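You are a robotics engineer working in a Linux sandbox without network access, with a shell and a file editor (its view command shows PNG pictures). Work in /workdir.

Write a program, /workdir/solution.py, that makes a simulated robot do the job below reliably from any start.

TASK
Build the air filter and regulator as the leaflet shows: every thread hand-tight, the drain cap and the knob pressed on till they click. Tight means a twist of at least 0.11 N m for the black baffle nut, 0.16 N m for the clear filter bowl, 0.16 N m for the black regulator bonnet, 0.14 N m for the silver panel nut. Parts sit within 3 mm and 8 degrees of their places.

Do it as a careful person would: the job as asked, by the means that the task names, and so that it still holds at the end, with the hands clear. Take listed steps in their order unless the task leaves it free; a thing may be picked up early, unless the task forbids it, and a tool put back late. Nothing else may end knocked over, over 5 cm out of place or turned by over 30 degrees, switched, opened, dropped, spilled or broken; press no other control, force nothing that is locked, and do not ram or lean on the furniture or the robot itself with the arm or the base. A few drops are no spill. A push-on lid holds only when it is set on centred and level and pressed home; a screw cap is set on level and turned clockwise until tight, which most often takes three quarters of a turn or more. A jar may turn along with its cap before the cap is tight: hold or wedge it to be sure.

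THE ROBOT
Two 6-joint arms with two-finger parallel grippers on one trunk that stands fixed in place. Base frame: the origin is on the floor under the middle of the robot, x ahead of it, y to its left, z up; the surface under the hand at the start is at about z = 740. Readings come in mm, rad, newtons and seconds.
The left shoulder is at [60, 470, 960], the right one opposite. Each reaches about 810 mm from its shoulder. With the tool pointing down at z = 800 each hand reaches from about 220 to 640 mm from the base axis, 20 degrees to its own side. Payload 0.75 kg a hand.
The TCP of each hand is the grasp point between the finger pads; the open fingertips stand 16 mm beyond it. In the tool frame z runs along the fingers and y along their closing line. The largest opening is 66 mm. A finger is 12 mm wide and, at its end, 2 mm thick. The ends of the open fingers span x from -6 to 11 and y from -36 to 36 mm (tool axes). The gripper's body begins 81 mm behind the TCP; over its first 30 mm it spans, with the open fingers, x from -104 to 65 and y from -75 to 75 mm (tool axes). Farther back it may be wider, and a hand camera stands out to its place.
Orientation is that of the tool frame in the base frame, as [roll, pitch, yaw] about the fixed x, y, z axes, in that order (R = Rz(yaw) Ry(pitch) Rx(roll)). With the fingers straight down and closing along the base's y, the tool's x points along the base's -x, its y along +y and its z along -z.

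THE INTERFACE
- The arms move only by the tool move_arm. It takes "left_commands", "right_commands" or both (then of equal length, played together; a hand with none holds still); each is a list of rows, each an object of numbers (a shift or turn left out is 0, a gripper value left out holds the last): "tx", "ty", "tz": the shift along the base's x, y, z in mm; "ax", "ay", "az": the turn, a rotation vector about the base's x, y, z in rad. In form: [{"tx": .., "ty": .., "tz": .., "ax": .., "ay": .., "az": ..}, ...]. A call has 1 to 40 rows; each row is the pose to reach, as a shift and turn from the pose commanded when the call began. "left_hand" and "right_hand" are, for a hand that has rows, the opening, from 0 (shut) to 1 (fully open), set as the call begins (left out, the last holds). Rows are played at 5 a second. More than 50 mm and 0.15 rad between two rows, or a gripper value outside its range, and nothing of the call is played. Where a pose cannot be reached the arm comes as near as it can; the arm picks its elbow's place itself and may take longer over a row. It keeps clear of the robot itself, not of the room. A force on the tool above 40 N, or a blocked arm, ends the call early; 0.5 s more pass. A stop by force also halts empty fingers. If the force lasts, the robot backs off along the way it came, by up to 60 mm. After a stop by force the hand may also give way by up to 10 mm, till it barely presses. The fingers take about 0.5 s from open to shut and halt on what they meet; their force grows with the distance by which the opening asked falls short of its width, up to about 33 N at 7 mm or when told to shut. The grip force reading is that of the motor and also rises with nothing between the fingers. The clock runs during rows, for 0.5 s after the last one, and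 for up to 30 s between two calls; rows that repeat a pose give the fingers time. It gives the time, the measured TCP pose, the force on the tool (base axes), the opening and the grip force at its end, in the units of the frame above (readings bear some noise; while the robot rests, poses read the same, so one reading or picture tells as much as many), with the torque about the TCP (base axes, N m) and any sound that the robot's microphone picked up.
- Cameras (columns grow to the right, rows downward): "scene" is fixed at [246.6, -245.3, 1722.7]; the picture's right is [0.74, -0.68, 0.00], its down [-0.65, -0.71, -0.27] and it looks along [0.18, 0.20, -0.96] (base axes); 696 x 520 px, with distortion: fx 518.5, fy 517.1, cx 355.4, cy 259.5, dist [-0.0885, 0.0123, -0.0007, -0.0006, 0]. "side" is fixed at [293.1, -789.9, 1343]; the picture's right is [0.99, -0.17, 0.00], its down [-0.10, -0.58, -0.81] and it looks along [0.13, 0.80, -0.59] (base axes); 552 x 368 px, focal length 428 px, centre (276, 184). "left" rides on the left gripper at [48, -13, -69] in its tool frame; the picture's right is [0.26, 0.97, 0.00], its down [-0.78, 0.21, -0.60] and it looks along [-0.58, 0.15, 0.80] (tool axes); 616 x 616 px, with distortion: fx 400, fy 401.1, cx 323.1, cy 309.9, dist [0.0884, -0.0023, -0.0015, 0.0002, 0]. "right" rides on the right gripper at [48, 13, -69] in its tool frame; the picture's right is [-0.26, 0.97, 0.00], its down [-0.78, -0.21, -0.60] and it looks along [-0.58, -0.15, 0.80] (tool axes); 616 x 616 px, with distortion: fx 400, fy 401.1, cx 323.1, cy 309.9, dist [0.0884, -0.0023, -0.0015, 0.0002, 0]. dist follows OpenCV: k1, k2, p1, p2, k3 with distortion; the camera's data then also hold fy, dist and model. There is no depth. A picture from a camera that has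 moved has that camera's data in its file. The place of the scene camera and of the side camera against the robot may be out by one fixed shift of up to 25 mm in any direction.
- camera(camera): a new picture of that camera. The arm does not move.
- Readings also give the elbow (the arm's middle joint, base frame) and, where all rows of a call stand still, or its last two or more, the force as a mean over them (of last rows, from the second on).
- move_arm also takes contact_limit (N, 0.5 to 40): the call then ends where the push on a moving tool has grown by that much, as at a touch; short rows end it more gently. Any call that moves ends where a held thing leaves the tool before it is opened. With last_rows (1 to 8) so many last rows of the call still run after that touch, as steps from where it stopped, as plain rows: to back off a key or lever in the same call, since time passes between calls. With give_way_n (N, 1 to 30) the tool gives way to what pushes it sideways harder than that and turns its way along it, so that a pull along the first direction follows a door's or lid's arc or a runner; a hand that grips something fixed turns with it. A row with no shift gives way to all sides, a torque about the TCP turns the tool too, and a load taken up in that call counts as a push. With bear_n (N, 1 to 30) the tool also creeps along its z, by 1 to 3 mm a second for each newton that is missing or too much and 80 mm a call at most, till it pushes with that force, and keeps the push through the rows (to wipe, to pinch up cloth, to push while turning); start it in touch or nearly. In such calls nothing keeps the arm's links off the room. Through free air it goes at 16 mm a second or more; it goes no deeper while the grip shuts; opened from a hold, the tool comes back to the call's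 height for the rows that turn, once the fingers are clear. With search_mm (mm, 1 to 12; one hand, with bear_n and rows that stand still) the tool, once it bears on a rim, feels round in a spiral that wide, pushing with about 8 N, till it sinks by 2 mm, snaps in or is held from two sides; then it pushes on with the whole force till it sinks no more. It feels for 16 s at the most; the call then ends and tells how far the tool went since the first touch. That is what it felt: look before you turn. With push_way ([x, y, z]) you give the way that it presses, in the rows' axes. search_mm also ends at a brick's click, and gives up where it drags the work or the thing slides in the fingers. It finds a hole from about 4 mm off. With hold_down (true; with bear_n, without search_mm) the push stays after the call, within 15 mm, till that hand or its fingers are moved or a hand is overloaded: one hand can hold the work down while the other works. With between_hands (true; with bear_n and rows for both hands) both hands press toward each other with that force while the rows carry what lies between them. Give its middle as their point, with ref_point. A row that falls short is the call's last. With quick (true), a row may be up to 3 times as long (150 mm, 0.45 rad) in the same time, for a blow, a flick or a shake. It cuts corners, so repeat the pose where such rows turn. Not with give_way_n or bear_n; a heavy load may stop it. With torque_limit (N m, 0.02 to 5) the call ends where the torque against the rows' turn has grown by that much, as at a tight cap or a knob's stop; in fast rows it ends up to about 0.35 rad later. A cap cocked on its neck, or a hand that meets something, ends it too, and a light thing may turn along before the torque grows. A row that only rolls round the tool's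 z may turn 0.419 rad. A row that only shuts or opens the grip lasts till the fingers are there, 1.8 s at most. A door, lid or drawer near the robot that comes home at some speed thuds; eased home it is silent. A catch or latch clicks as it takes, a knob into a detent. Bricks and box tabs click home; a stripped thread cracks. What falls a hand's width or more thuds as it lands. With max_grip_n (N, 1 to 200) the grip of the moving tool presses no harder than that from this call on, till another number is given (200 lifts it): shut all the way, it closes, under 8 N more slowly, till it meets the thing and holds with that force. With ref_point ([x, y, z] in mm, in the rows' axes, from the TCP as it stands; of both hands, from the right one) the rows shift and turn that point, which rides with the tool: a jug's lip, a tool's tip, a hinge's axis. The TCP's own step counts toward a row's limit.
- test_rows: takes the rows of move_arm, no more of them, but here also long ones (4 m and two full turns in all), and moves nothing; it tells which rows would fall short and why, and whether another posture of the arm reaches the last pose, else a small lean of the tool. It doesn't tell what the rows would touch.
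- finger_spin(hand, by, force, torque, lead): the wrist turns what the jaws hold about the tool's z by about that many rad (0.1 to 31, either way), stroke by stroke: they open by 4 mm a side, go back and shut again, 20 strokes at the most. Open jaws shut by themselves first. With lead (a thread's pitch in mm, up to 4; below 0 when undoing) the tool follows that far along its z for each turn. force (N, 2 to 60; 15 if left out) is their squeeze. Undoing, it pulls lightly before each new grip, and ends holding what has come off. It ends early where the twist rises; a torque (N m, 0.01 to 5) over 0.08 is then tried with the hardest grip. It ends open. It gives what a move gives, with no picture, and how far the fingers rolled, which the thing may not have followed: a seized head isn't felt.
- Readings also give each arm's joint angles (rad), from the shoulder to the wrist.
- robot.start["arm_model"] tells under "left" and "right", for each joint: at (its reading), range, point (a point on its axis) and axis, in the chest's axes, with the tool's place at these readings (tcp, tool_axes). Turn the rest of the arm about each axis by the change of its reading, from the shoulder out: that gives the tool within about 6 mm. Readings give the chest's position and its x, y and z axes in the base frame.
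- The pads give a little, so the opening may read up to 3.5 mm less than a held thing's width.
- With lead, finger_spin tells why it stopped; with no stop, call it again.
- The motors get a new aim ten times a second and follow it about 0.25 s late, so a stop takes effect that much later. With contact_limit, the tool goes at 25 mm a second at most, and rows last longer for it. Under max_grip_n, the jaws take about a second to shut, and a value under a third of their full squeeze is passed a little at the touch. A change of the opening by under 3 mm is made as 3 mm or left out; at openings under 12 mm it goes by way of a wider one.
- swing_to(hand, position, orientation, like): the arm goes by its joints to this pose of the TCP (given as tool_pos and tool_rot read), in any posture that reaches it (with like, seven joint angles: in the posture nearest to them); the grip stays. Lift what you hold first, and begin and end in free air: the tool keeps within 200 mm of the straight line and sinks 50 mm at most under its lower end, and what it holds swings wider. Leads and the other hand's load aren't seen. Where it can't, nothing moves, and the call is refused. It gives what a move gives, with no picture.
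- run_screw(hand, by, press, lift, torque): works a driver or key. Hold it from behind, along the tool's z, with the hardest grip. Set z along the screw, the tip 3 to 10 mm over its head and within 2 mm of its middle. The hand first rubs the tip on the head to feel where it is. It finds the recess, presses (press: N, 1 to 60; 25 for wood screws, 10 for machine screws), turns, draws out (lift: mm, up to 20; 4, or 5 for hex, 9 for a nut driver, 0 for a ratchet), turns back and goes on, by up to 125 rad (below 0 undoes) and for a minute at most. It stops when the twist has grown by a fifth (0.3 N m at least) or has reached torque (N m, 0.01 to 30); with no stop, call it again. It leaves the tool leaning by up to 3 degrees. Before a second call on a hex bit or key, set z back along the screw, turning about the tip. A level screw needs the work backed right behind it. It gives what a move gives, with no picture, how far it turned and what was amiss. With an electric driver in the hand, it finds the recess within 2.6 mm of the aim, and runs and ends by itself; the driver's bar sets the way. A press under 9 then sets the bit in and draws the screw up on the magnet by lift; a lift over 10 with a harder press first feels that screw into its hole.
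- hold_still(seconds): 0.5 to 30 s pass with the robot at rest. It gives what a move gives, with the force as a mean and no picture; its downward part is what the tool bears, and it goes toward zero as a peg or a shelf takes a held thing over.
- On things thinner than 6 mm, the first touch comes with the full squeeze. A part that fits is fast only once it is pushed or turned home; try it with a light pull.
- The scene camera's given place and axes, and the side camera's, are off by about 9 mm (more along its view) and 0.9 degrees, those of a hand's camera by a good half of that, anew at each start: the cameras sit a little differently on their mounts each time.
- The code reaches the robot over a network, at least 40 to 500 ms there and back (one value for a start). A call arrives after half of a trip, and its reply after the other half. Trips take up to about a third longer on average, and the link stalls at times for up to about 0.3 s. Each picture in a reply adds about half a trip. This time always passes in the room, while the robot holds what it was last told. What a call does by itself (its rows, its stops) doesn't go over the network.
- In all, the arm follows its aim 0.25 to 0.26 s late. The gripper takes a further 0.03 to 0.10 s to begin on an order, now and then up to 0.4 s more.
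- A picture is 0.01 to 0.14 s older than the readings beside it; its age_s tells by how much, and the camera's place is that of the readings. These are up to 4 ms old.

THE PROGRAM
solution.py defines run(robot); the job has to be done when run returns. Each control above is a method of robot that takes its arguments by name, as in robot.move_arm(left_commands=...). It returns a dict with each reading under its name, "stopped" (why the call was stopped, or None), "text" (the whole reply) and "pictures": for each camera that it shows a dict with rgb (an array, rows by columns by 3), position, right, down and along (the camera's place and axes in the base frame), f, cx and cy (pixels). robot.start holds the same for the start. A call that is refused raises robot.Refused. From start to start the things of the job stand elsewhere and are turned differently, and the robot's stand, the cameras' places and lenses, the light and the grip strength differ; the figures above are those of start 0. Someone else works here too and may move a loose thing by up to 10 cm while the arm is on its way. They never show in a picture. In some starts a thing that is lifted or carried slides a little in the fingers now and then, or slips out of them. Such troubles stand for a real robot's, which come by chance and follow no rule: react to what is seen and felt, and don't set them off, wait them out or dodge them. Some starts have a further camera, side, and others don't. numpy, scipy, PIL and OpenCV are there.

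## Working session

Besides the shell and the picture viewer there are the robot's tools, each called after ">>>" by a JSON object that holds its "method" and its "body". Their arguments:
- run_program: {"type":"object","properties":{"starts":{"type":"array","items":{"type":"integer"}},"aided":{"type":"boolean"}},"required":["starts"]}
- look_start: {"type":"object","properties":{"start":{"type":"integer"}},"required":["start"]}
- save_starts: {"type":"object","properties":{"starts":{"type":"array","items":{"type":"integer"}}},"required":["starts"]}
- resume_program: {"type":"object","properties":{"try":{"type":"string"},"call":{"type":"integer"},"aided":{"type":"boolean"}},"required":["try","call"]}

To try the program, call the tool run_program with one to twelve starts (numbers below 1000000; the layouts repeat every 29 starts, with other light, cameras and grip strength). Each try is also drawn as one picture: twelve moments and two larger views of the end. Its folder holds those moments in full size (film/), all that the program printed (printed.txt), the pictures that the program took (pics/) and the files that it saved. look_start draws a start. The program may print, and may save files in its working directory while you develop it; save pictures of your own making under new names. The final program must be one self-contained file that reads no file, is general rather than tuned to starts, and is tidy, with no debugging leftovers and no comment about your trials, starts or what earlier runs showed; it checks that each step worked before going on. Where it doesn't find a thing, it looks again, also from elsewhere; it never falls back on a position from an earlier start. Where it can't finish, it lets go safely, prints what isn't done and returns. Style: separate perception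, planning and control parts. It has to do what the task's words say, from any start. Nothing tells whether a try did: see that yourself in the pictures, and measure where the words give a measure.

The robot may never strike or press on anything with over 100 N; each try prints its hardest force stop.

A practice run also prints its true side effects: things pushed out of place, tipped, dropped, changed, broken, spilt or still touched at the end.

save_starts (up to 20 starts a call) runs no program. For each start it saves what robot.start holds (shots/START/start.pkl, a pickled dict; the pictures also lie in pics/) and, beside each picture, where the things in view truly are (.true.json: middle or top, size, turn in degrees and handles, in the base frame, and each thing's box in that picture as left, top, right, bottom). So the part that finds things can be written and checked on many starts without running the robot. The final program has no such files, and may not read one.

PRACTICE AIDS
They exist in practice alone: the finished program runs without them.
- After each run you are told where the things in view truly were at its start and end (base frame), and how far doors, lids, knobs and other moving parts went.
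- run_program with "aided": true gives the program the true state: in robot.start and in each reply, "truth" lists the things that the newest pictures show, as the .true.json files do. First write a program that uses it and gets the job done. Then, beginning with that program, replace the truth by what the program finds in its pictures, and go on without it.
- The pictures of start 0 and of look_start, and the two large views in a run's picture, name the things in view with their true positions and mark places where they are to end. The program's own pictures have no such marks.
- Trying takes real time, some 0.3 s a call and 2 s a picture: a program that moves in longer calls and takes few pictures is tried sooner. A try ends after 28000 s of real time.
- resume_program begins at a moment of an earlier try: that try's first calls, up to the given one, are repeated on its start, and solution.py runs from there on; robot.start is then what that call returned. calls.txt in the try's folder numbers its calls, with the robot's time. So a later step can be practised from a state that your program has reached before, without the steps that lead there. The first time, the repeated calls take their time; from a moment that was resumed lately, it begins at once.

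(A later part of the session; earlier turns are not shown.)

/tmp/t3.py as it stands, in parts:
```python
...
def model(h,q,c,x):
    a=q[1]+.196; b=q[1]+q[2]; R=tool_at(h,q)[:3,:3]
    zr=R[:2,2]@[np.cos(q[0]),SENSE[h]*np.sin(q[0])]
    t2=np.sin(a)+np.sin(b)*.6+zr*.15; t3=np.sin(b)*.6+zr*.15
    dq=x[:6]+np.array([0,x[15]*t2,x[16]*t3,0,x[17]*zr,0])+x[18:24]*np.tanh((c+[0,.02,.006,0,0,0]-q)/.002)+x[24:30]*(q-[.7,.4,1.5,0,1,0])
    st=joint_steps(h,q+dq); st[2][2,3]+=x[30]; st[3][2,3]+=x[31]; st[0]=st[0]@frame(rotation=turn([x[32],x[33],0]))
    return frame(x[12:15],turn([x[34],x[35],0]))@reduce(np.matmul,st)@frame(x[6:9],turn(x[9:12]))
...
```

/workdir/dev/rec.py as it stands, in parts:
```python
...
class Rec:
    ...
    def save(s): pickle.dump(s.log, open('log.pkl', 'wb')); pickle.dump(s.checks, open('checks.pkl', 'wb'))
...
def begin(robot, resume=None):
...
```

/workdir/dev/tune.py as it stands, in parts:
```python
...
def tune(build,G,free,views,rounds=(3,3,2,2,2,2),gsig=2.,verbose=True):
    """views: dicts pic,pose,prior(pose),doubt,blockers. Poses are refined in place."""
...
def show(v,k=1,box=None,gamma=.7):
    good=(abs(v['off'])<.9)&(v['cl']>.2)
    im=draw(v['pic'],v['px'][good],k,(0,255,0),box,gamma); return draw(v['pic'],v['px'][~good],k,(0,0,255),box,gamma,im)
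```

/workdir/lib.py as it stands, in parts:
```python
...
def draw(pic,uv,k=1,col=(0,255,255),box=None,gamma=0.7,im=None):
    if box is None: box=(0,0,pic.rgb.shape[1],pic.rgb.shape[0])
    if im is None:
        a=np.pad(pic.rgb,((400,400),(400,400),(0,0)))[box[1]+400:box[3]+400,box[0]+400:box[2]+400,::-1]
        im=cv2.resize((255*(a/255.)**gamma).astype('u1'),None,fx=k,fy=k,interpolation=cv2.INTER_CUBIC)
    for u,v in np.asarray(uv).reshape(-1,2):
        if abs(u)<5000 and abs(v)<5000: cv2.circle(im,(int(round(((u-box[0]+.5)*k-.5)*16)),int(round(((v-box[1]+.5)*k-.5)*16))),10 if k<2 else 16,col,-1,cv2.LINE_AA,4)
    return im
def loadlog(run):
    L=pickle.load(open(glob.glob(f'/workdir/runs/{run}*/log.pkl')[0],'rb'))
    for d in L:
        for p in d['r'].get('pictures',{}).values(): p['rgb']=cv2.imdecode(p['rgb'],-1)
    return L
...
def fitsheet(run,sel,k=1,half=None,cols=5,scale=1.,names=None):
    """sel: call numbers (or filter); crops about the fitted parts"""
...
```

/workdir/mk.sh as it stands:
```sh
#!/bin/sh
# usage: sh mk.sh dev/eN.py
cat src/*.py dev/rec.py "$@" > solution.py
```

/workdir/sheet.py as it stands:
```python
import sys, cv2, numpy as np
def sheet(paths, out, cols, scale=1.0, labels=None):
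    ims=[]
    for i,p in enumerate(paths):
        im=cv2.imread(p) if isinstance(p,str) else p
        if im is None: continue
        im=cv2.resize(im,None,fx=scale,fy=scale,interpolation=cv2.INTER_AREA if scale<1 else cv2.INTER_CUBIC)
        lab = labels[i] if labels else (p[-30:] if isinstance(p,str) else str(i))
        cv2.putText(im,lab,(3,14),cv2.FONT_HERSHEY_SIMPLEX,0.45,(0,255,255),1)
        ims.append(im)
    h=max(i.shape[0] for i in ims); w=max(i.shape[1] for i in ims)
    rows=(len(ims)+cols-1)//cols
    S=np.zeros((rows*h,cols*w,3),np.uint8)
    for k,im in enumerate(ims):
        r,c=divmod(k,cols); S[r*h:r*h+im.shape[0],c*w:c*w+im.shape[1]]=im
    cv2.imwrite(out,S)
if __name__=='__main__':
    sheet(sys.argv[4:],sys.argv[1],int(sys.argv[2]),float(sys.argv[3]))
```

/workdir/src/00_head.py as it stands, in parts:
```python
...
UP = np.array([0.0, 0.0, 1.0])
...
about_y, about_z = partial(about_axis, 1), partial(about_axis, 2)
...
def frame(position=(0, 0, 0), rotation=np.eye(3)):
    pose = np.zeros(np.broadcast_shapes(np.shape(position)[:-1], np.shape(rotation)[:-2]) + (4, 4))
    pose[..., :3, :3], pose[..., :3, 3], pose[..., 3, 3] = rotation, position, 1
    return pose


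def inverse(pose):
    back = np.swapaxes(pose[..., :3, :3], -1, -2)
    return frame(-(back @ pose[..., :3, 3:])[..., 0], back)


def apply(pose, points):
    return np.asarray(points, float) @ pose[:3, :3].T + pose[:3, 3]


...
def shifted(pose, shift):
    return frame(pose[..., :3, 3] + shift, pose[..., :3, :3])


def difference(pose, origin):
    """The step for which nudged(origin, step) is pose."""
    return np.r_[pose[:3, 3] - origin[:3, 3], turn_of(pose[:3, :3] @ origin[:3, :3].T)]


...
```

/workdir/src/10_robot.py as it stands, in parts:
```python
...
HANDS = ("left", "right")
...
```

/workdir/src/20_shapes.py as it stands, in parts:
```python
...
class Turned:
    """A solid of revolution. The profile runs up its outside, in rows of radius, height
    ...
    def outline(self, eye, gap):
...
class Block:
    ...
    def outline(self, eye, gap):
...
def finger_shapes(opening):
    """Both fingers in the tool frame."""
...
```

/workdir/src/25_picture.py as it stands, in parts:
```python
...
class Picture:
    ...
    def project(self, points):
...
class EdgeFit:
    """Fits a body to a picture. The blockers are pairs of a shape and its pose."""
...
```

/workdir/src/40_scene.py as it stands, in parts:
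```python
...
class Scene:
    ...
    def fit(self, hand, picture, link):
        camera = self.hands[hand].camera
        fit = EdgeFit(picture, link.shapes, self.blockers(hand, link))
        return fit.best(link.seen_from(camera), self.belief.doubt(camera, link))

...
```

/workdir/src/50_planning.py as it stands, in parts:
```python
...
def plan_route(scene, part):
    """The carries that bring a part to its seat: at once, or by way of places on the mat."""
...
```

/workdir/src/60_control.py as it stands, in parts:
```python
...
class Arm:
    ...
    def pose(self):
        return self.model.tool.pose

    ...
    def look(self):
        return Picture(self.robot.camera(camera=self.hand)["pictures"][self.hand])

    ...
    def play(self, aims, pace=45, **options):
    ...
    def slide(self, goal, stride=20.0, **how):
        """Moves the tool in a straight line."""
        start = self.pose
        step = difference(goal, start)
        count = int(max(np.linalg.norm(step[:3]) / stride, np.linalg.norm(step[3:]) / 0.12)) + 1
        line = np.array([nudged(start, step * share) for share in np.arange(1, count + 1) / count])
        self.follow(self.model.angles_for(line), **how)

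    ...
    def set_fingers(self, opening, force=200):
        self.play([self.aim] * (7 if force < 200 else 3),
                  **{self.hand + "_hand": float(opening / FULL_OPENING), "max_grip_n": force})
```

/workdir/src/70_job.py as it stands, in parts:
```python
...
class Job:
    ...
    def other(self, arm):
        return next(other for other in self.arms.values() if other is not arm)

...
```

>>> {"method": "resume_program", "body": {"try": "013_start0", "call": 50, "aided": true}}

```text
start 0: the program crashed; ended at 350 s after 196 calls; force stops 0; side effects: none; picture: runs/018_start0/film.png
truly, at the start (base frame, mm): red bowl seal middle [345.0, 70.0, 761.0], turned -90.0 degrees; white swirl vane middle [345.0, 150.0, 758.0], turned -90.0 degrees; bronze filter element middle [345.0, 225.0, 768.0], turned -90.0 degrees; black bowl guard middle [465.0, 225.0, 782.0], turned -90.0 degrees; small valve spring middle [379.0, -295.0, 763.0], turned -123.0 degrees; brass poppet middle [414.0, -179.0, 767.0], turned 104.0 degrees; white valve seat middle [345.0, -350.0, 763.0], turned -90.0 degrees; black diaphragm middle [285.0, -377.0, 755.0], turned -58.0 degrees; green main spring middle [308.0, -112.0, 768.0], turned 42.0 degrees; steel spring button middle [562.0, -354.0, 759.0], turned 127.0 degrees; black baffle nut middle [423.0, 87.0, 759.0], turned -124.0 degrees; clear filter bowl middle [540.0, 140.0, 800.0], turned -90.0 degrees; orange drain cap middle [430.0, 145.0, 759.0], turned -90.0 degrees; black regulator bonnet middle [499.0, -386.0, 778.0], turned -69.0 degrees; silver panel nut middle [631.0, -289.0, 745.0], turned -159.0 degrees; blue adjusting knob middle [587.0, -120.0, 767.0], turned -140.0 degrees
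truly, at the end (base frame, mm): red bowl seal middle [347.0, 74.0, 762.0], turned -100.0 degrees; white swirl vane middle [490.0, -17.0, 822.0], turned -141.0 degrees; bronze filter element middle [490.0, -18.0, 844.0], turned -158.0 degrees; black bowl guard middle [465.0, 225.0, 782.0], turned -90.0 degrees; small valve spring middle [491.0, -113.0, 815.0], turned -118.0 degrees; brass poppet middle [491.0, -113.0, 832.0], turned 104.0 degrees; white valve seat middle [490.0, -113.0, 827.0], turned -23.0 degrees; black diaphragm middle [285.0, -377.0, 755.0], turned -58.0 degrees; green main spring middle [308.0, -112.0, 768.0], turned 42.0 degrees; steel spring button middle [562.0, -354.0, 759.0], turned 127.0 degrees; black baffle nut middle [423.0, 87.0, 759.0], turned -124.0 degrees; clear filter bowl middle [540.0, 140.0, 800.0], turned -90.0 degrees; orange drain cap middle [430.0, 145.0, 759.0], turned -90.0 degrees; black regulator bonnet middle [504.0, -385.0, 778.0], turned 14.0 degrees; silver panel nut middle [631.0, -289.0, 745.0], turned -159.0 degrees; blue adjusting knob middle [587.0, -120.0, 767.0], turned -140.0 degrees
down 88.2 [-0.2  0.3 90.2 -0.1  0.2] [3.2, -3.5, 4.8]
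  143 down 76.2 [-0.3  0.3 77.7 -0.4 -0.3] [3.0, -2.3, 3.6]
  144 down 64.2 [-0.6  0.1 64.4 -0.1 -0.2] [0.7, -0.4, 3.9]
  145 down 59.2 [ 0.1 -0.5 61.9 -0.2 -0. ] [1.5, -3.2, 5.2]
  147 end [ 0.  -0.7 61.9 -0.2  0. ]
  151 left [True, True] [-0.3 -0.4 62.  -0.1  0.1]
CHECK 4 151
white valve seat 1 right [ 10. 350.  50.]
  161 pick [0.  0.1 0.4 0.1 0.1 0. ]
  162 width 26.4 28.2 6.1
  164 held [True] [-0.4 -0.1 -0.1  0.2  0.2 -0. ]
  174 at 9 [True, True] [  0.9   0.2 102.5  -0.    0.1]
  177 at 3 [True, True] [ 0.  -0.6 95.8 -0.   0.1]
  178 down 89.5 [ 0.2 -0.3 88.8  0.   0.2] [2.4, 2.5, 4.5]
  179 down 77.5 [ 0.5  0.3 78.7 -0.1 -0.1] [2.2, 3.6, 4.2]
  180 down 65.5 [ 0.  -0.2 65.7 -0.   0.1] [2.7, 1.2, 3.8]
  181 down 59.2 [ 0.6  0.3 61.6 -0.2 -0.1] [-0.1, -0.5, 5.5]
  183 end [ 0.6  0.1 61.6 -0.2 -0.1]
  187 left [True, True] [ 0.3  0.  62.   0.2  0.1]
CHECK 5 187
bronze filter element 1 left [ 30.  20. 310.]
  196 pick [-0.  -0.9  0.8 -0.2 -0.   0.1]
  197 width 24.5 26 8.0
  199 held [True] [-0.4  0.2  0.1 -0.3 -0.2  0.2]
  208 at 9 [True, True] [  0.2   0.4 124.    0.2  -0.1]
  211 at 3 [True, True] [ -0.1   0.8 118.8   0.1  -0.1]
  212 down 112.2 [  0.7   0.7 112.7  -0.4  -0.3] [3.3, -2.8, 3.1]
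  213 down 100.2 [ -0.4  -0.4 100.   -0.2   0.1] [1.8, -2.6, 4.4]
  214 down 88.2 [ 0.1 -0.6 88.1 -0.2  0.1] [2.2, -3.0, 3.4]
  215 down 76.2 [ 0.  -0.7 76.  -0.1  0. ] [2.8, -3.2, 3.3]
  216 down 71.2 [ 0.4 -0.9 73.9 -0.2  0.2] [3.0, -3.3, 5.8]
  218 end [ 0.2 -1.  74.  -0.2  0.2]
  222 left [True, True] [ 0.2 -0.9 74.  -0.2  0.1]
CHECK 6 222
black diaphragm 1 right [15. 10. 40.]
refind
black diaphragm 1 right [15. 10. 40.]
refind
Traceback (most recent call last):
  File "solution.py", line 1403, in run
    try: go(job)
         ~~^^^^^
  File "solution.py", line 1422, in go
    job.insert(p,t.leave)
    ~~~~~~~~~~^^^^^^^^^^^
  File "solution.py", line 1298, in insert
    self.bring(arm, scene.seat_of(kind, kind.entry + above))
    ~~~~~~~~~~^^^^^^^^^^^^^^^^^^^^^^^^^^^^^^^^^^^^^^^^^^^^^^
  File "solution.py", line 1276, in bring
    arm.slide(aligned(arm.pose, arm.held.pose, goal), **how)
                                ^^^^^^^^^^^^^
AttributeError: 'NoneType' object has no attribute 'pose'
```

```bash
cd /workdir && head -45 runs/018_start0/printed.txt | cut -c1-200; python3 - <<'E'
from lib import *
fitsheet('018',[59,63,69,70,73,76,91,93,103,104,112,113,128,138,139,150,226,228,235,237],k=2,half=110,cols=5,scale=.65)
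E
```

```text
resumed [np.float64(0.2), np.float64(0.4)]
CHECK 1 50
red bowl seal 1 right [20. 50. 50.]
  60 pick [-0.9 -1.6 -3.2 -0.6  0.5  0. ]
  61 width 47.1 50.2 0.7
  63 held [False] [ 0.  0.  0. -0.  0. -0.]
  71 at 9 [False, False] [ 0.1  0.9 70.8 -0.  -0.1]
  74 at 3 [False, False] [ 1.1  0.6 66.1 -0.1 -0.2]
  75 down 58.2 [ 0.3  0.9 61.  -0.1 -0.3] [2.4, 1.7, 4.0]
  76 down 52.7 [ 1.   1.  53.3 -0.1 -0.2] [-4.4, -3.6, 1.6]
  78 end [ 0.7  0.7 53.3 -0.  -0.2]
  82 left [False, True] [ 1.5  2.4 52.1  3.3  4.3]
CHECK 2 82
brass poppet 1 right [ 10. 220.  40.]
  91 pick [-0.  -0.1  0.3 -0.  -0.   0.4]
  92 width 15.1 15.0 8.3
  94 held [True] [-0.3  0.  -0.1 -0.2 -0.5  0. ]
  103 at 9 [True, True] [-0.7  0.4 79.9 -0.   0.2]
  106 at 3 [True, True] [-0.4  0.6 74.7  0.   0.2]
  107 down 68.0 [-0.5  0.6 68.2  0.   0. ] [2.2, 1.8, 3.4]
  108 down 60.5 [ 0.9  1.2 63.  -0.3 -0.2] [3.2, 3.8, 9.0]
  110 end [ 0.8  1.3 63.  -0.3 -0.2]
  114 left [True, True] [ 0.7  1.3 63.  -0.3 -0.4]
CHECK 3 114
white swirl vane 1 left [ 30.   0. 310.]
  124 pick [ 0.   0.2 -0.7 -0.   0.1 -0. ]
  125 width 32.5 33.0 8.7
  127 held [True] [-0.6  0.1 -0.3 -0.2 -0.6  0.1]
  136 at 9 [True, True] [ -0.2   1.7 121.4   0.4  -0.3]
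  139 at 3 [True, True] [  0.4   1.2 118.8   0.4  -0.3]
  140 down 112.2 [ -0.    0.  113.6   0.1  -0. ] [2.0, -2.5, 3.6]
  141 down 100.2 [ -0.7  -0.6 103.1  -0.2   0.1] [4.2, -2.4, 5.2]
  142 down 88.2 [-0.2  0.3 90.2 -0.1  0.2] [3.2, -3.5, 4.8]
  143 down 76.2 [-0.3  0.3 77.7 -0.4 -0.3] [3.0, -2.3, 3.6]
  144 down 64.2 [-0.6  0.1 64.4 -0.1 -0.2] [0.7, -0.4, 3.9]
  145 down 59.2 [ 0.1 -0.5 61.9 -0.2 -0. ] [1.5, -3.2, 5.2]
  147 end [ 0.  -0.7 61.9 -0.2  0. ]
  151 left [True, True] [-0.3 -0.4 62.  -0.1  0.1]
CHECK 4 151
white valve seat 1 right [ 10. 350.  50.]
  161 pick [0.  0.1 0.4 0.1 0.1 0. ]
  162 width 26.4 28.2 6.1
  164 held [True] [-0.4 -0.1 -0.1  0.2  0.2 -0. ]
  174 at 9 [True, True] [  0.9   0.2 102.5  -0.    0.1]
  177 at 3 [True, True] [ 0.  -0.6 95.8 -0.   0.1]
```

View /workdir/v/a.png

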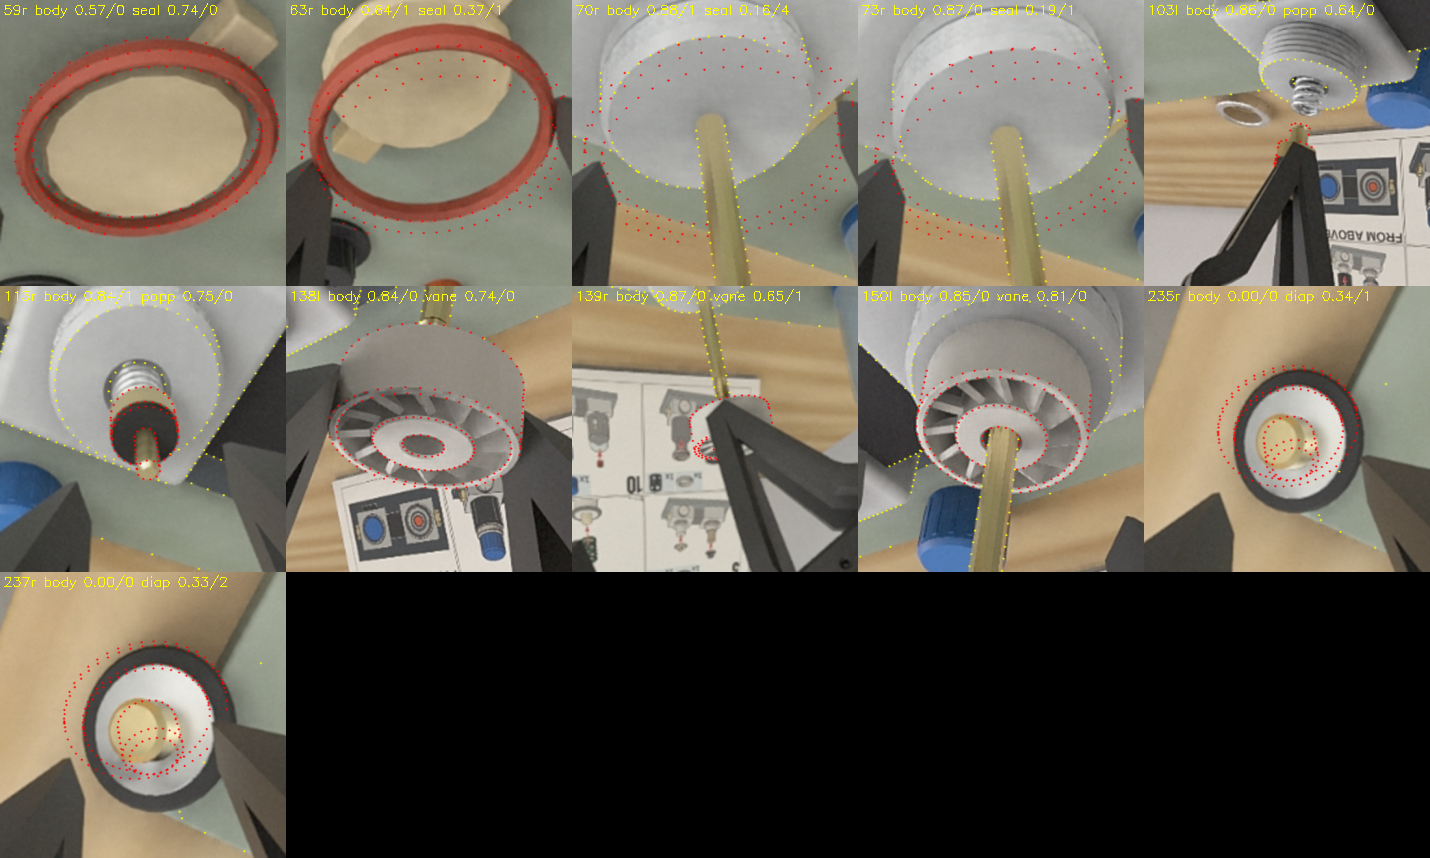

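```bash
cd /workdir && cat > dev/e12.py <<'E'
RESUME=('016','g')
def run(robot):
    job=begin(robot,RESUME)
    try: go(job)
    except Setback as e: print(e)
    finally: job.robot.save()
def tr(job,p,h):
    t={t['name']:t for t in job.robot.log[-1]['r']['truth']}.get(p.kind.name); return t and (t['centre'],t['tilt'],t['yaw'],t['size'])
def go(job):
    p=job.scene.parts[1]; g=plan_route(job.scene,p)[0].take; arm=job.arms[g.hand]; h=job.other(arm)
    p0=p.pose@g.tool; w=about_z(np.arctan2(p0[1,2],p0[0,2]))[:,0]
    def snap(*a):
        pic=arm.look(); job.scene.fit(arm.hand,pic,p); job.trace(*a,difference(arm.pose,p0)[:3],arm.model.opening,arm.reply['right_grasp_force'],tr(job,p,arm.hand))
    for W in (49,47.5,45.5):
        arm.slide(p0); arm.slide(p0)
        arm.set_fingers(W,8); snap(W)
        arm.slide(shifted(p0,UP*8),stride=2); snap('up')
        arm.play([arm.aim]*20); snap('wait')
        arm.slide(p0,stride=2); arm.set_fingers(g.opening); snap('open')
E
sh mk.sh dev/e12.py
```

```text
(no output)
```

>>> {"method": "resume_program", "body": {"try": "016_start0", "call": 66, "aided": true}}

```text
start 0: the program ran to its end; ended at 132 s after 20 calls; force stops 0; side effects: fr seal is still touched; picture: runs/019_start0/film.png
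truly, at the start (base frame, mm): red bowl seal middle [345.0, 70.0, 761.0], turned -90.0 degrees; white swirl vane middle [345.0, 150.0, 758.0], turned -90.0 degrees; bronze filter element middle [345.0, 225.0, 768.0], turned -90.0 degrees; black bowl guard middle [465.0, 225.0, 782.0], turned -90.0 degrees; small valve spring middle [379.0, -295.0, 763.0], turned -123.0 degrees; brass poppet middle [414.0, -179.0, 767.0], turned 104.0 degrees; white valve seat middle [345.0, -350.0, 763.0], turned -90.0 degrees; black diaphragm middle [285.0, -377.0, 755.0], turned -58.0 degrees; green main spring middle [308.0, -112.0, 768.0], turned 42.0 degrees; steel spring button middle [562.0, -354.0, 759.0], turned 127.0 degrees; black baffle nut middle [423.0, 87.0, 759.0], turned -124.0 degrees; clear filter bowl middle [540.0, 140.0, 800.0], turned -90.0 degrees; orange drain cap middle [430.0, 145.0, 759.0], turned -90.0 degrees; black regulator bonnet middle [499.0, -386.0, 778.0], turned -69.0 degrees; silver panel nut middle [631.0, -289.0, 745.0], turned -159.0 degrees; blue adjusting knob middle [587.0, -120.0, 767.0], turned -140.0 degrees
truly, at the end (base frame, mm): red bowl seal middle [346.0, 72.0, 762.0], turned -96.0 degrees; white swirl vane middle [345.0, 150.0, 758.0], turned -90.0 degrees; bronze filter element middle [345.0, 225.0, 768.0], turned -90.0 degrees; black bowl guard middle [465.0, 225.0, 782.0], turned -90.0 degrees; small valve spring middle [490.0, -113.0, 815.0], turned -118.0 degrees; brass poppet middle [414.0, -179.0, 767.0], turned 104.0 degrees; white valve seat middle [345.0, -350.0, 763.0], turned -90.0 degrees; black diaphragm middle [285.0, -377.0, 755.0], turned -58.0 degrees; green main spring middle [308.0, -112.0, 768.0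], turned 42.0 degrees; steel spring button middle [562.0, -354.0, 759.0], turned 127.0 degrees; black baffle nut middle [423.0, 87.0, 759.0], turned -124.0 degrees; clear filter bowl middle [540.0, 140.0, 800.0], turned -90.0 degrees; orange drain cap middle [430.0, 145.0, 759.0], turned -90.0 degrees; black regulator bonnet middle [504.0, -385.0, 778.0], turned 14.0 degrees; silver panel nut middle [631.0, -289.0, 745.0], turned -159.0 degrees; blue adjusting knob middle [587.0, -120.0, 767.0], turned -140.0 degrees
resumed [np.float64(0.2), np.float64(0.1)]
  70 49 [-0.6  0.1 -0.3] 50.3 0.2 ([345.0, 70.0, 761.0], 0, -90.0, [50.0, 50.0, 5.0])
  72 up [ 0.8 -0.8  5.9] 50.3 0.0 ([346.0, 69.0, 761.0], 0, -90.0, [50.0, 50.0, 5.0])
  74 wait [ 0.8 -0.8  5.9] 50.3 0.1 ([346.0, 69.0, 761.0], 0, -90.0, [50.0, 50.0, 5.0])
  77 open [-2.   0.8 -0.6] 64.3 0.1 ([345.0, 71.0, 761.0], 0, -91.0, [50.0, 50.0, 5.0])
  81 47.5 [-0.4 -0.5 -2. ] 46.8 1.3 ([345.0, 70.0, 761.0], 0, -91.0, [50.0, 50.0, 5.0])
  83 up [-1.   0.5  5.8] 46.8 1.5 ([345.0, 72.0, 762.0], 3, -95.0, [50.0, 50.0, 5.0])
  85 wait [-0.9  0.1  6. ] 48.6 4.8 ([346.0, 71.0, 762.0], 3, -95.0, [50.0, 50.0, 5.0])
!! 86 move_arm stopped in row 5 (right hand): the held thing left the tool; the commanded pose is now the measured one ['stopped in row 5 (right hand): the held thing left the tool; the commanded pose is now the measured one']
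stopped in row 5 (right hand): the held thing left the tool; the commanded pose is now the measured one
```

```bash
cd /workdir && python3 - <<'E'
from lib import *
L=loadlog('019'); ims=[]
for d in L:
    if d['f']=='camera' and d['n'] in (70,72,81,83,85):
        pic=Picture(d['r']['pictures']['right']); ims.append(draw(pic,[],2,box=(170,120,490,340)))
    elif d['f']=='move_arm': print(d['n'],{k:v for k,v in d['k'].items() if 'comm' not in k},len(d['k']['right_commands']),d['r']['time_s'],d['r']['right_grip_width'],d['r']['right_grasp_force'],d['r']['right_ft_force'])
L=loadlog('018'); pic=Picture([d for d in L if d.get('n')==63][0]['r']['pictures']['right']); ims.append(draw(pic,[],2,box=(170,120,490,340)))
for d in L[10:25]:
    if d['f']=='move_arm': print(d['n'],d['r']['time_s'],d['r']['right_grip_width'],d['r']['right_grasp_force'])
sheet(ims,'/workdir/v/a.png',2,1.,['70','72','81','83','85','018/63'])
E
```

```text
67 {} 3 102.2 64.8 0.0 [3.7, 8.0, -3.9]
68 {} 3 103.4 64.8 0.1 [2.9, 7.4, -5.2]
69 {'right_hand': 0.7424242424242424, 'max_grip_n': 8} 7 106.2 50.3 0.2 [-1.0, -1.6, -5.1]
71 {} 8 108.5 50.3 0.0 [8.0, 15.1, -6.5]
73 {} 20 113.3 50.3 0.1 [7.4, 14.5, -6.4]
75 {} 7 115.5 50.3 0.0 [-5.5, -12.5, 3.6]
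76 {'right_hand': 0.9727272727272728, 'max_grip_n': 200} 3 116.8 64.3 0.1 [-4.5, -12.4, 4.1]
78 {} 3 118.2 64.3 0.0 [-3.6, -6.6, 2.5]
79 {} 3 119.4 64.3 0.1 [-6.4, -11.1, 2.7]
80 {'right_hand': 0.7196969696969697, 'max_grip_n': 8} 7 122.1 46.8 1.3 [-2.8, -4.9, 2.7]
82 {} 10 124.9 46.8 1.5 [7.0, 12.3, -6.8]
84 {} 20 129.7 48.6 4.8 [7.2, 11.3, 0.3]
86 {} 7 131.6 47.9 33.3 [-2.0, -4.3, 2.2]
60 94.2 64.8 0.0
61 97.4 47.1 0.7
62 99.3 46.9 0.9
64 103.6 46.8 0.1
66 105.2 46.8 0.1
67 109.5 46.8 0.1
69 111.2 46.8 0.0
72 113.0 46.8 0.1
```

View /workdir/v/a.png

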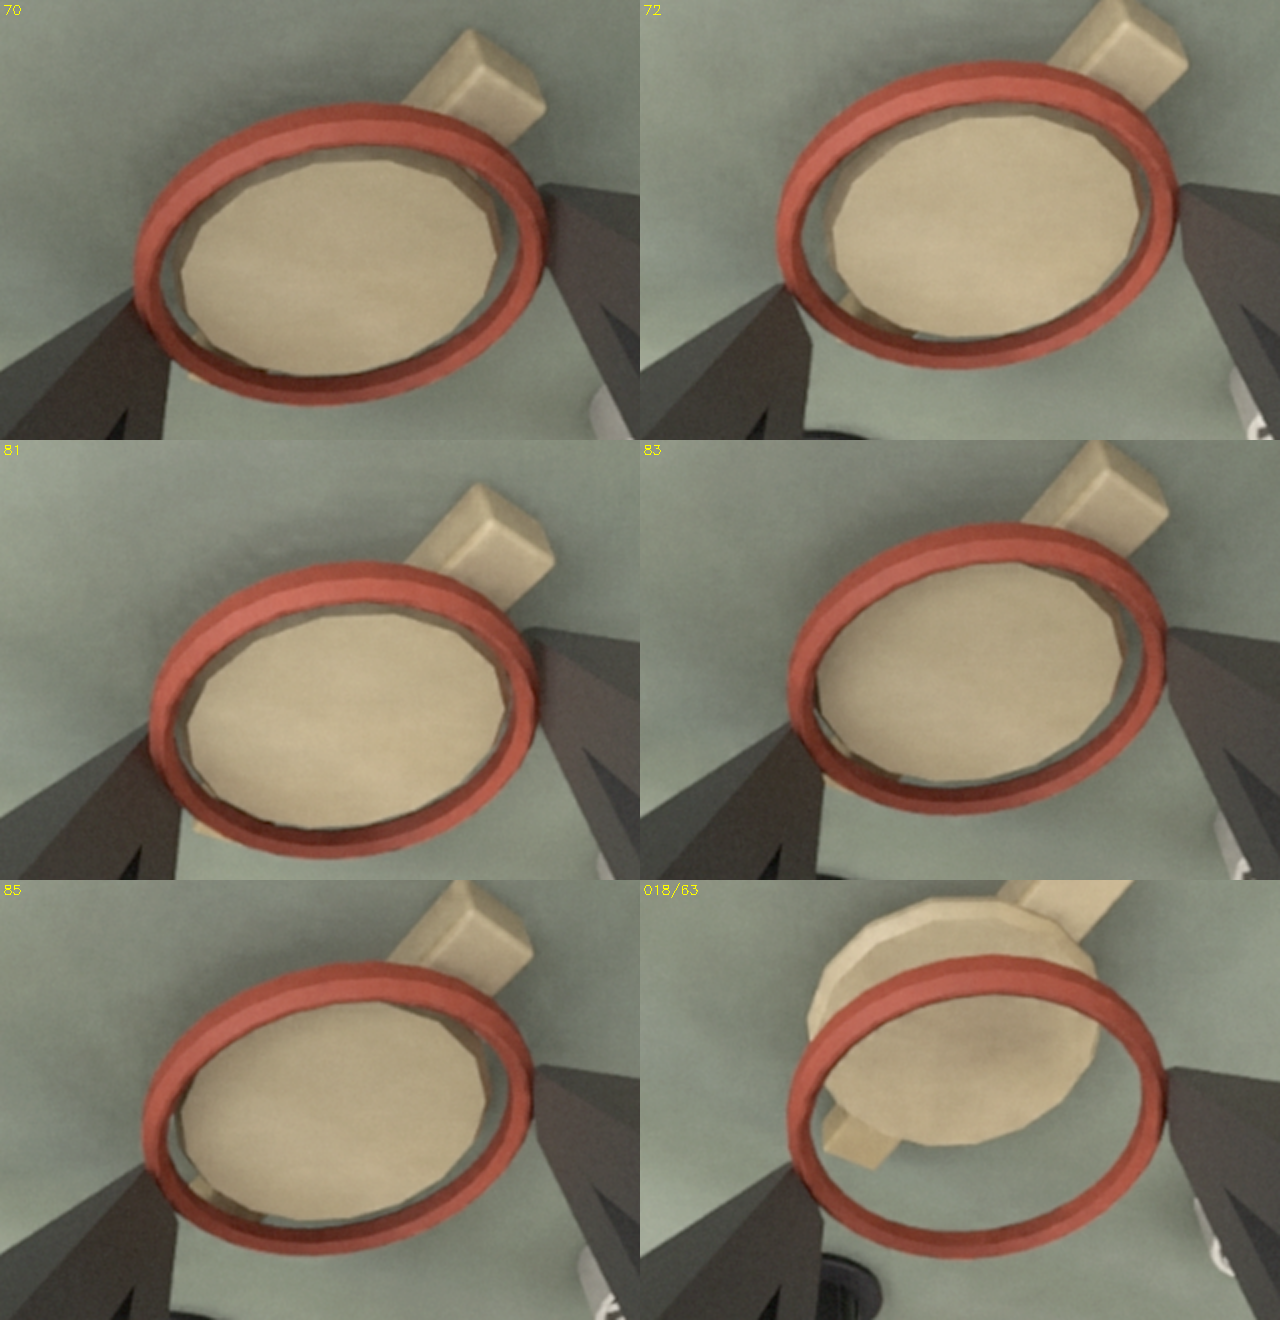

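```bash
cd /workdir && cat > dev/e12.py <<'E'
RESUME=('016','g')
def run(robot):
    job=begin(robot,RESUME)
    try: go(job)
    except Setback as e: print(e)
    finally: job.robot.save()
def tr(job,p,h):
    t={t['name']:t for t in job.robot.log[-1]['r']['truth']}.get(p.kind.name); return t and (t['centre'],t['tilt'],t['yaw'])
def go(job):
    p=job.scene.parts[1]; g=plan_route(job.scene,p)[0].take; arm=job.arms[g.hand]; h=job.other(arm)
    p0=p.pose@g.tool; w=about_z(np.arctan2(p0[1,2],p0[0,2]))[:,0]
    def snap(*a):
        pic=arm.look(); job.scene.fit(arm.hand,pic,p); job.trace(*a,difference(arm.pose,p0)[:3],arm.model.opening,arm.reply['right_grasp_force'],tr(job,p,arm.hand))
    low=shifted(p0,w*1.0-UP*2.5)
    arm.slide(shifted(low,-UP*1.0)); arm.slide(low); snap('low')
    arm.set_fingers(46.5); arm.play([arm.aim]*3); snap('shut')
    for z in (2,4,7,12):
        arm.slide(shifted(low,UP*z),stride=2); snap(z)
    for k in range(3): arm.play([arm.aim]*15); snap('wait')
    arm.set_fingers(42.5); snap('more')
    for k in range(2): arm.play([arm.aim]*15); snap('wait')
    arm.slide(shifted(low,UP*60)); snap('up'); arm.slide(shifted(low,UP*12)); snap('down')
E
sh mk.sh dev/e12.py
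```

```text
(no output)
```

>>> {"method": "resume_program", "body": {"try": "016_start0", "call": 66, "aided": true}}

```text
start 0: the program ran to its end; ended at 116 s after 11 calls; force stops 0; side effects: fr seal is still touched; picture: runs/020_start0/film.png
truly, at the start (base frame, mm): red bowl seal middle [345.0, 70.0, 761.0], turned -90.0 degrees; white swirl vane middle [345.0, 150.0, 758.0], turned -90.0 degrees; bronze filter element middle [345.0, 225.0, 768.0], turned -90.0 degrees; black bowl guard middle [465.0, 225.0, 782.0], turned -90.0 degrees; small valve spring middle [379.0, -295.0, 763.0], turned -123.0 degrees; brass poppet middle [414.0, -179.0, 767.0], turned 104.0 degrees; white valve seat middle [345.0, -350.0, 763.0], turned -90.0 degrees; black diaphragm middle [285.0, -377.0, 755.0], turned -58.0 degrees; green main spring middle [308.0, -112.0, 768.0], turned 42.0 degrees; steel spring button middle [562.0, -354.0, 759.0], turned 127.0 degrees; black baffle nut middle [423.0, 87.0, 759.0], turned -124.0 degrees; clear filter bowl middle [540.0, 140.0, 800.0], turned -90.0 degrees; orange drain cap middle [430.0, 145.0, 759.0], turned -90.0 degrees; black regulator bonnet middle [499.0, -386.0, 778.0], turned -69.0 degrees; silver panel nut middle [631.0, -289.0, 745.0], turned -159.0 degrees; blue adjusting knob middle [587.0, -120.0, 767.0], turned -140.0 degrees
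truly, at the end (base frame, mm): red bowl seal middle [345.0, 69.0, 762.0], turned -87.0 degrees; white swirl vane middle [345.0, 150.0, 758.0], turned -90.0 degrees; bronze filter element middle [345.0, 225.0, 768.0], turned -90.0 degrees; black bowl guard middle [465.0, 225.0, 782.0], turned -90.0 degrees; small valve spring middle [490.0, -113.0, 815.0], turned -118.0 degrees; brass poppet middle [414.0, -179.0, 767.0], turned 104.0 degrees; white valve seat middle [345.0, -350.0, 763.0], turned -90.0 degrees; black diaphragm middle [285.0, -377.0, 755.0], turned -58.0 degrees; green main spring middle [308.0, -112.0, 768.0], turned 42.0 degrees; steel spring button middle [562.0, -354.0, 759.0], turned 127.0 degrees; black baffle nut middle [423.0, 87.0, 759.0], turned -124.0 degrees; clear filter bowl middle [540.0, 140.0, 800.0], turned -90.0 degrees; orange drain cap middle [430.0, 145.0, 759.0], turned -90.0 degrees; black regulator bonnet middle [504.0, -385.0, 778.0], turned 14.0 degrees; silver panel nut middle [631.0, -289.0, 745.0], turned -159.0 degrees; blue adjusting knob middle [587.0, -120.0, 767.0], turned -140.0 degrees
resumed [np.float64(0.2), np.float64(0.1)]
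  69 low [ 1.   1.1 -3.1] 64.8 0.1 ([345.0, 70.0, 761.0], 0, -90.0)
  72 shut [ 0.5  1.3 -3.1] 46.9 1.2 ([344.0, 70.0, 762.0], 0, -89.0)
  74 2 [ 0.8  1.6 -2.1] 46.8 1.3 ([345.0, 70.0, 761.0], 0, -89.0)
  76 4 [0.1 0.2 0.1] 48.3 5.7 ([344.0, 69.0, 762.0], 1, -88.0)
!! 77 move_arm stopped in row 4 (right hand): the held thing left the tool; the commanded pose is now the measured one ['stopped in row 4 (right hand): the held thing left the tool; the commanded pose is now the measured one']
stopped in row 4 (right hand): the held thing left the tool; the commanded pose is now the measured one
```

```bash
cd /workdir && cat dev/tune.py; python3 - <<'E'
from lib import *
from scipy.optimize import minimize
obs=[]
for run,ns in (('016',[57,65,66,77,78]),('018',[55,57,59,63])):
    for d in loadlog(run):
        if d.get('n') in ns and d['f']=='camera':
            f=d['fits'][-1]; h=d['k']['camera']; obs.append((run,d['n'],Picture(d['r']['pictures'][h]),inverse(f['camera'])@f['body'],f))
ims=[]
for run,n,pic,T,f in obs:
    S=Turned([(21.5,-2,1),(21.5,5,1),(19.5,7,1),(0,7,0)],frame((-145,135,0)))
    px=pic.project(apply(T,EdgeFit(pic,[S]).outline(T)[:,0])); c=px.mean(0).astype(int); hw=int(np.ptp(px[:,0])*.75)
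    ims.append(cv2.resize(draw(pic,px,4,box=(c[0]-hw,c[1]-hw,c[0]+hw,c[1]+hw)),(460,460),interpolation=cv2.INTER_AREA))
sheet(ims,'/workdir/v/a.png',3,1.,['%s/%d'%o[:2] for o in obs])
E
```

```text
from lib import *
def tune(build,G,free,views,rounds=(3,3,2,2,2,2),gsig=2.,verbose=True):
    """views: dicts pic,pose,prior(pose),doubt,blockers. Poses are refined in place."""
    G0=dict(G); ns=lambda G:type('g',(),G)
    for reach in rounds:
        S=build(ns(G)); Sd=[build(ns({**G,k:G[k]+1e-5})) for k in free]
        H=np.eye(len(free))/gsig**2; b=np.array([(G0[k]-G[k])/gsig**2 for k in free]); back=[]; sup=[]; sw=[]
        for v in views:
            f=EdgeFit(v['pic'],S,v['blockers']); pose=v['pose']; eye=inverse(pose)[:3,3]; gap=4*np.linalg.norm(eye)/v['pic'].focal[0]
            full=lambda S:np.vstack([s.outline(eye,gap) for s in S]); O=full(S)
            ok=~f.blocked(apply(pose,O[:,0]))
            for s in S: ok&=~s.hides(O[:,0]+.25*O[:,2],eye)
            px,n,mo=f.linearised(O[ok],pose); off,cl=v['pic'].nearest_edges(px,n,reach)
            Jx=np.einsum('nkp,np->nk',mo,n); Jg=[]
            for s in Sd:
                O2=full(s); Jg.append((((O2[ok,0]-O[ok,0])@pose[:3,:3].T)*Jx[:,:3]).sum(1)/1e-5 if len(O2)==len(O) else np.zeros(len(px)))
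            Jg=np.array(Jg).reshape(len(free),len(px)).T; w=cl/(1+(4*off/reach)**2)/.5
            Pi=np.linalg.inv(v['doubt']+1e-10*np.eye(6)); Hx=np.linalg.inv(Jx.T@(Jx*w[:,None])+Pi); bx=Jx.T@(w*off)-Pi@difference(pose,v['prior']); C=Jx.T@(Jg*w[:,None])
            H+=Jg.T@(Jg*w[:,None])-C.T@Hx@C; b=b+Jg.T@(w*off)-C.T@Hx@bx; back.append((Hx,bx,C))
            sup.append(np.mean(np.minimum(2.5*cl,1)*np.exp(-(off/1.2)**2))); v.update(px=px,off=off,cl=cl,O=O[ok],n=n)
        dg=np.linalg.solve(H,b) if free else np.zeros(0)
        for k,d in zip(free,dg): G[k]+=d
        for v,(Hx,bx,C) in zip(views,back): v['pose']=nudged(v['pose'],Hx@(bx-C@dg))
    if verbose: print({k:round(float(G[k]),2) for k in free}); print('support',np.array(sup))
    return np.array(sup)
def show(v,k=1,box=None,gamma=.7):
    good=(abs(v['off'])<.9)&(v['cl']>.2)
    im=draw(v['pic'],v['px'][good],k,(0,255,0),box,gamma); return draw(v['pic'],v['px'][~good],k,(0,0,255),box,gamma,im)
```

View /workdir/v/a.png

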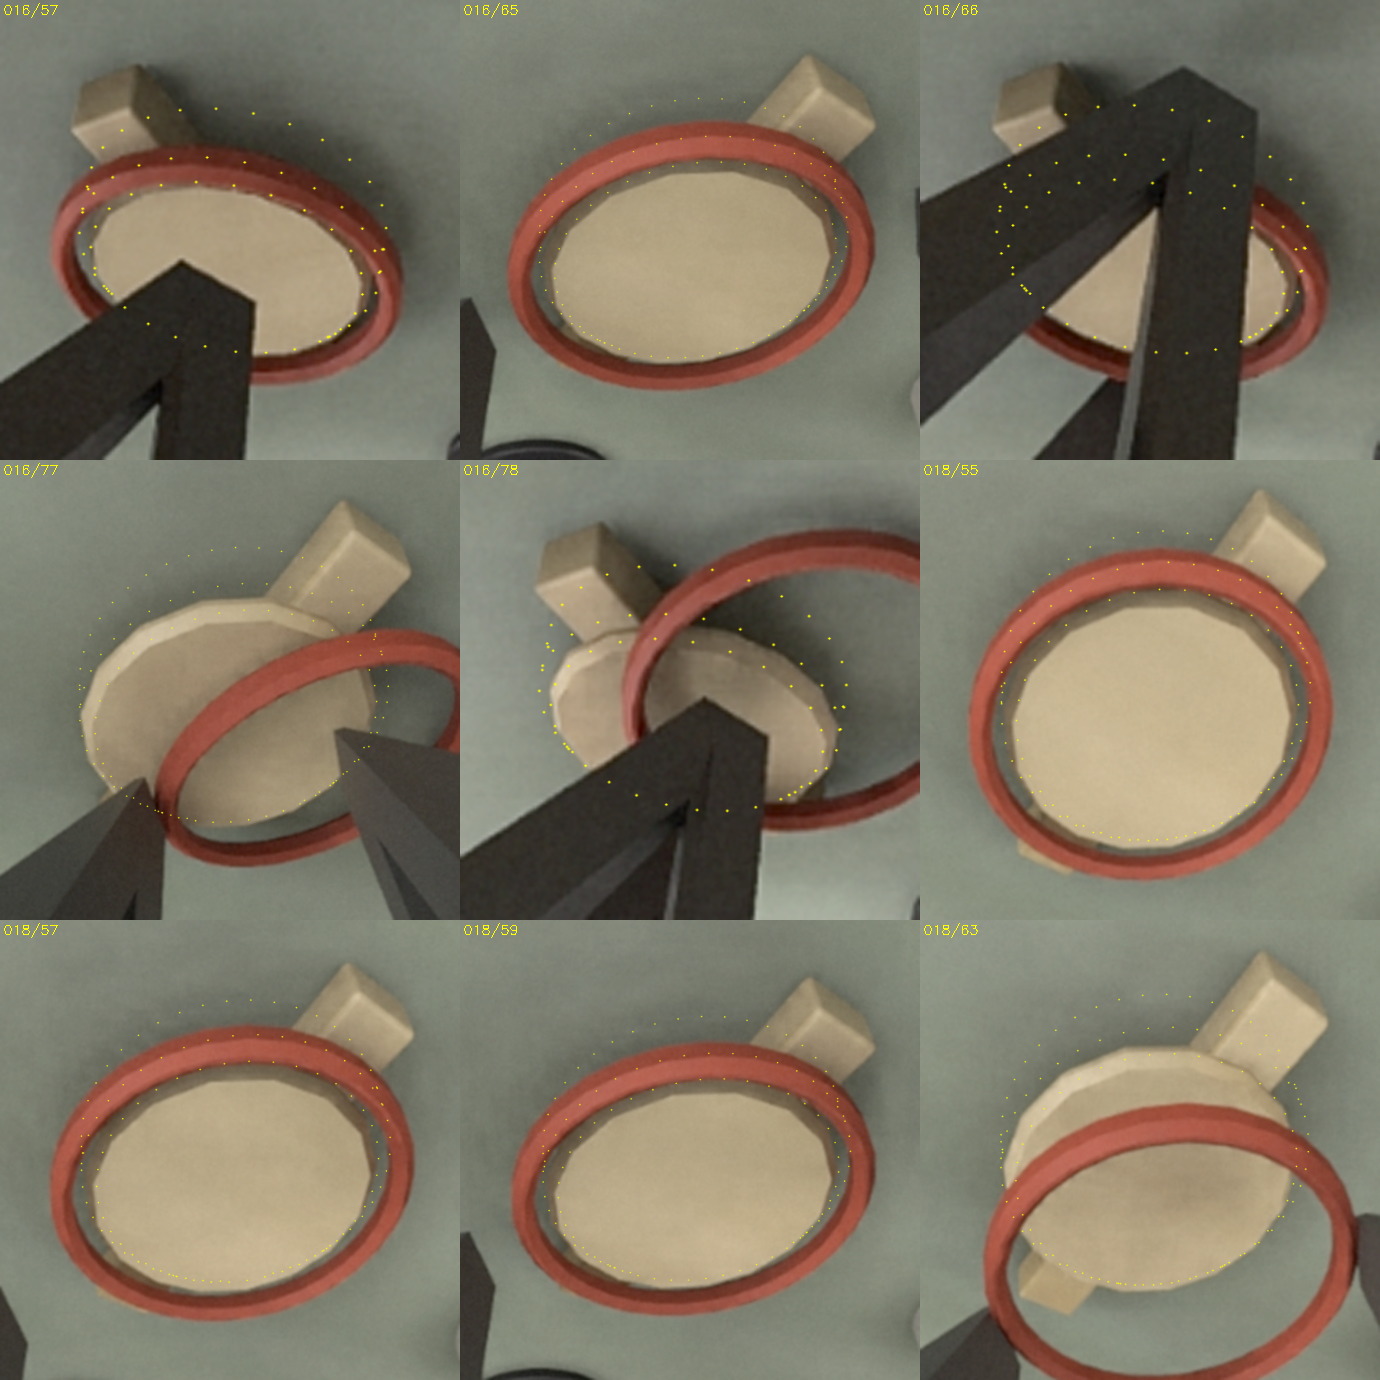

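```bash
cd /workdir && python3 - <<'E'
exec(open('dev/tune.py').read())
views=[];V2=[]
for run,ns in (('016',[57,65,77,78]),('018',[55,57,59,63])):
    for d in loadlog(run):
        if d.get('n') in ns and d['f']=='camera':
            f=d['fits'][-1]; h=d['k']['camera']; T=inverse(f['camera'])@f['body']@frame((-145,135,0))
            bl=[(s,inverse(f['camera'])@f['tools'][k][0]) for k in HANDS for s in finger_shapes(round(f['tools'][k][1],1))]
            v=dict(pic=Picture(d['r']['pictures'][h]),pose=T,prior=T,doubt=np.diag(np.square([.7,.7,.7,.003,.003,.003])),blockers=bl,ring=d['n'] not in (77,78,63)); views.append(v)
def build(g): return [Turned([(0,g.b,0),(g.r,g.b,1),(g.r,g.c,0),(g.t,g.z,1),(0,g.z,0)]),Turned([(g.i,g.lo+1,1),(g.i+1,g.lo,0),(g.o-1,g.lo,1),(g.o,g.lo+1,1),(g.o,g.hi-1,1),(g.o-1,g.hi,0),(g.i+1,g.hi,0),(g.i,g.hi-1,1),(g.i,g.lo+1,0)])]
G=dict(b=5,r=20.5,c=6.7,t=19.3,z=7.9,i=22.1,o=25.1,lo=4.4,hi=9.6)
A=[v for v in views if v['ring']]; B=[v for v in views if not v['ring']]
tune(build,G,['t','z','i','o','lo','hi'],A,(5,4,3,2,2,2))
tune(lambda g:build(g)[:1],G,['b','r'],B,(5,4,3,2,2,2))
ims=[]
for v in views:
    c=v['px'].mean(0).astype(int); hw=int(np.ptp(v['px'][:,0])*.65); ims.append(cv2.resize(show(v,4,(c[0]-hw,c[1]-hw,c[0]+hw,c[1]+hw)),(400,400),interpolation=cv2.INTER_AREA))
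sheet(ims,'/workdir/v/a.png',4,.9)
E
```

```text
{'t': 19.23, 'z': 8.49, 'i': 21.95, 'o': 24.96, 'lo': 5.91, 'hi': 10.57}
support [0.87 0.72 0.39 0.33 0.41]
{'b': 5.97, 'r': 20.38}
support [0.69 0.84 0.65]
```

```bash
cd /workdir && cat > dev/e12.py <<'E'
RESUME=('016','g')
def run(robot):
    job=begin(robot,RESUME)
    try: go(job)
    except Setback as e: print(e)
    finally: job.robot.save()
def tr(job,p,h):
    t={t['name']:t for t in job.robot.log[-1]['r']['truth']}.get(p.kind.name); return t and (t['centre'],t['tilt'],t['yaw'])
def go(job):
    p=job.scene.parts[1]; g=plan_route(job.scene,p)[0].take; arm=job.arms[g.hand]; h=job.other(arm)
    p0=p.pose@g.tool; w=about_z(np.arctan2(p0[1,2],p0[0,2]))[:,0]
    def snap(*a):
        pic=arm.look(); job.scene.fit(arm.hand,pic,p); job.trace(*a,difference(arm.pose,p0)[:3],arm.model.opening,arm.reply['right_grasp_force'],tr(job,p,arm.hand))
    def series(n):
        o=[]
        for k in range(n):
            try: arm.play([arm.aim])
            except Setback: o.append('STOP')
            o.append('%.1f/%.1f'%(arm.model.opening,arm.reply['right_grasp_force']))
        print(*o)
    for W,F in ((46.5,200),(0,2),(0,6),(0,14),(0,200),(42,200)):
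        arm.play([arm.aim],right_hand=W/66,max_grip_n=F); series(12); snap(W,F); arm.set_fingers(64); 
E
sh mk.sh dev/e12.py
```

```text
(no output)
```

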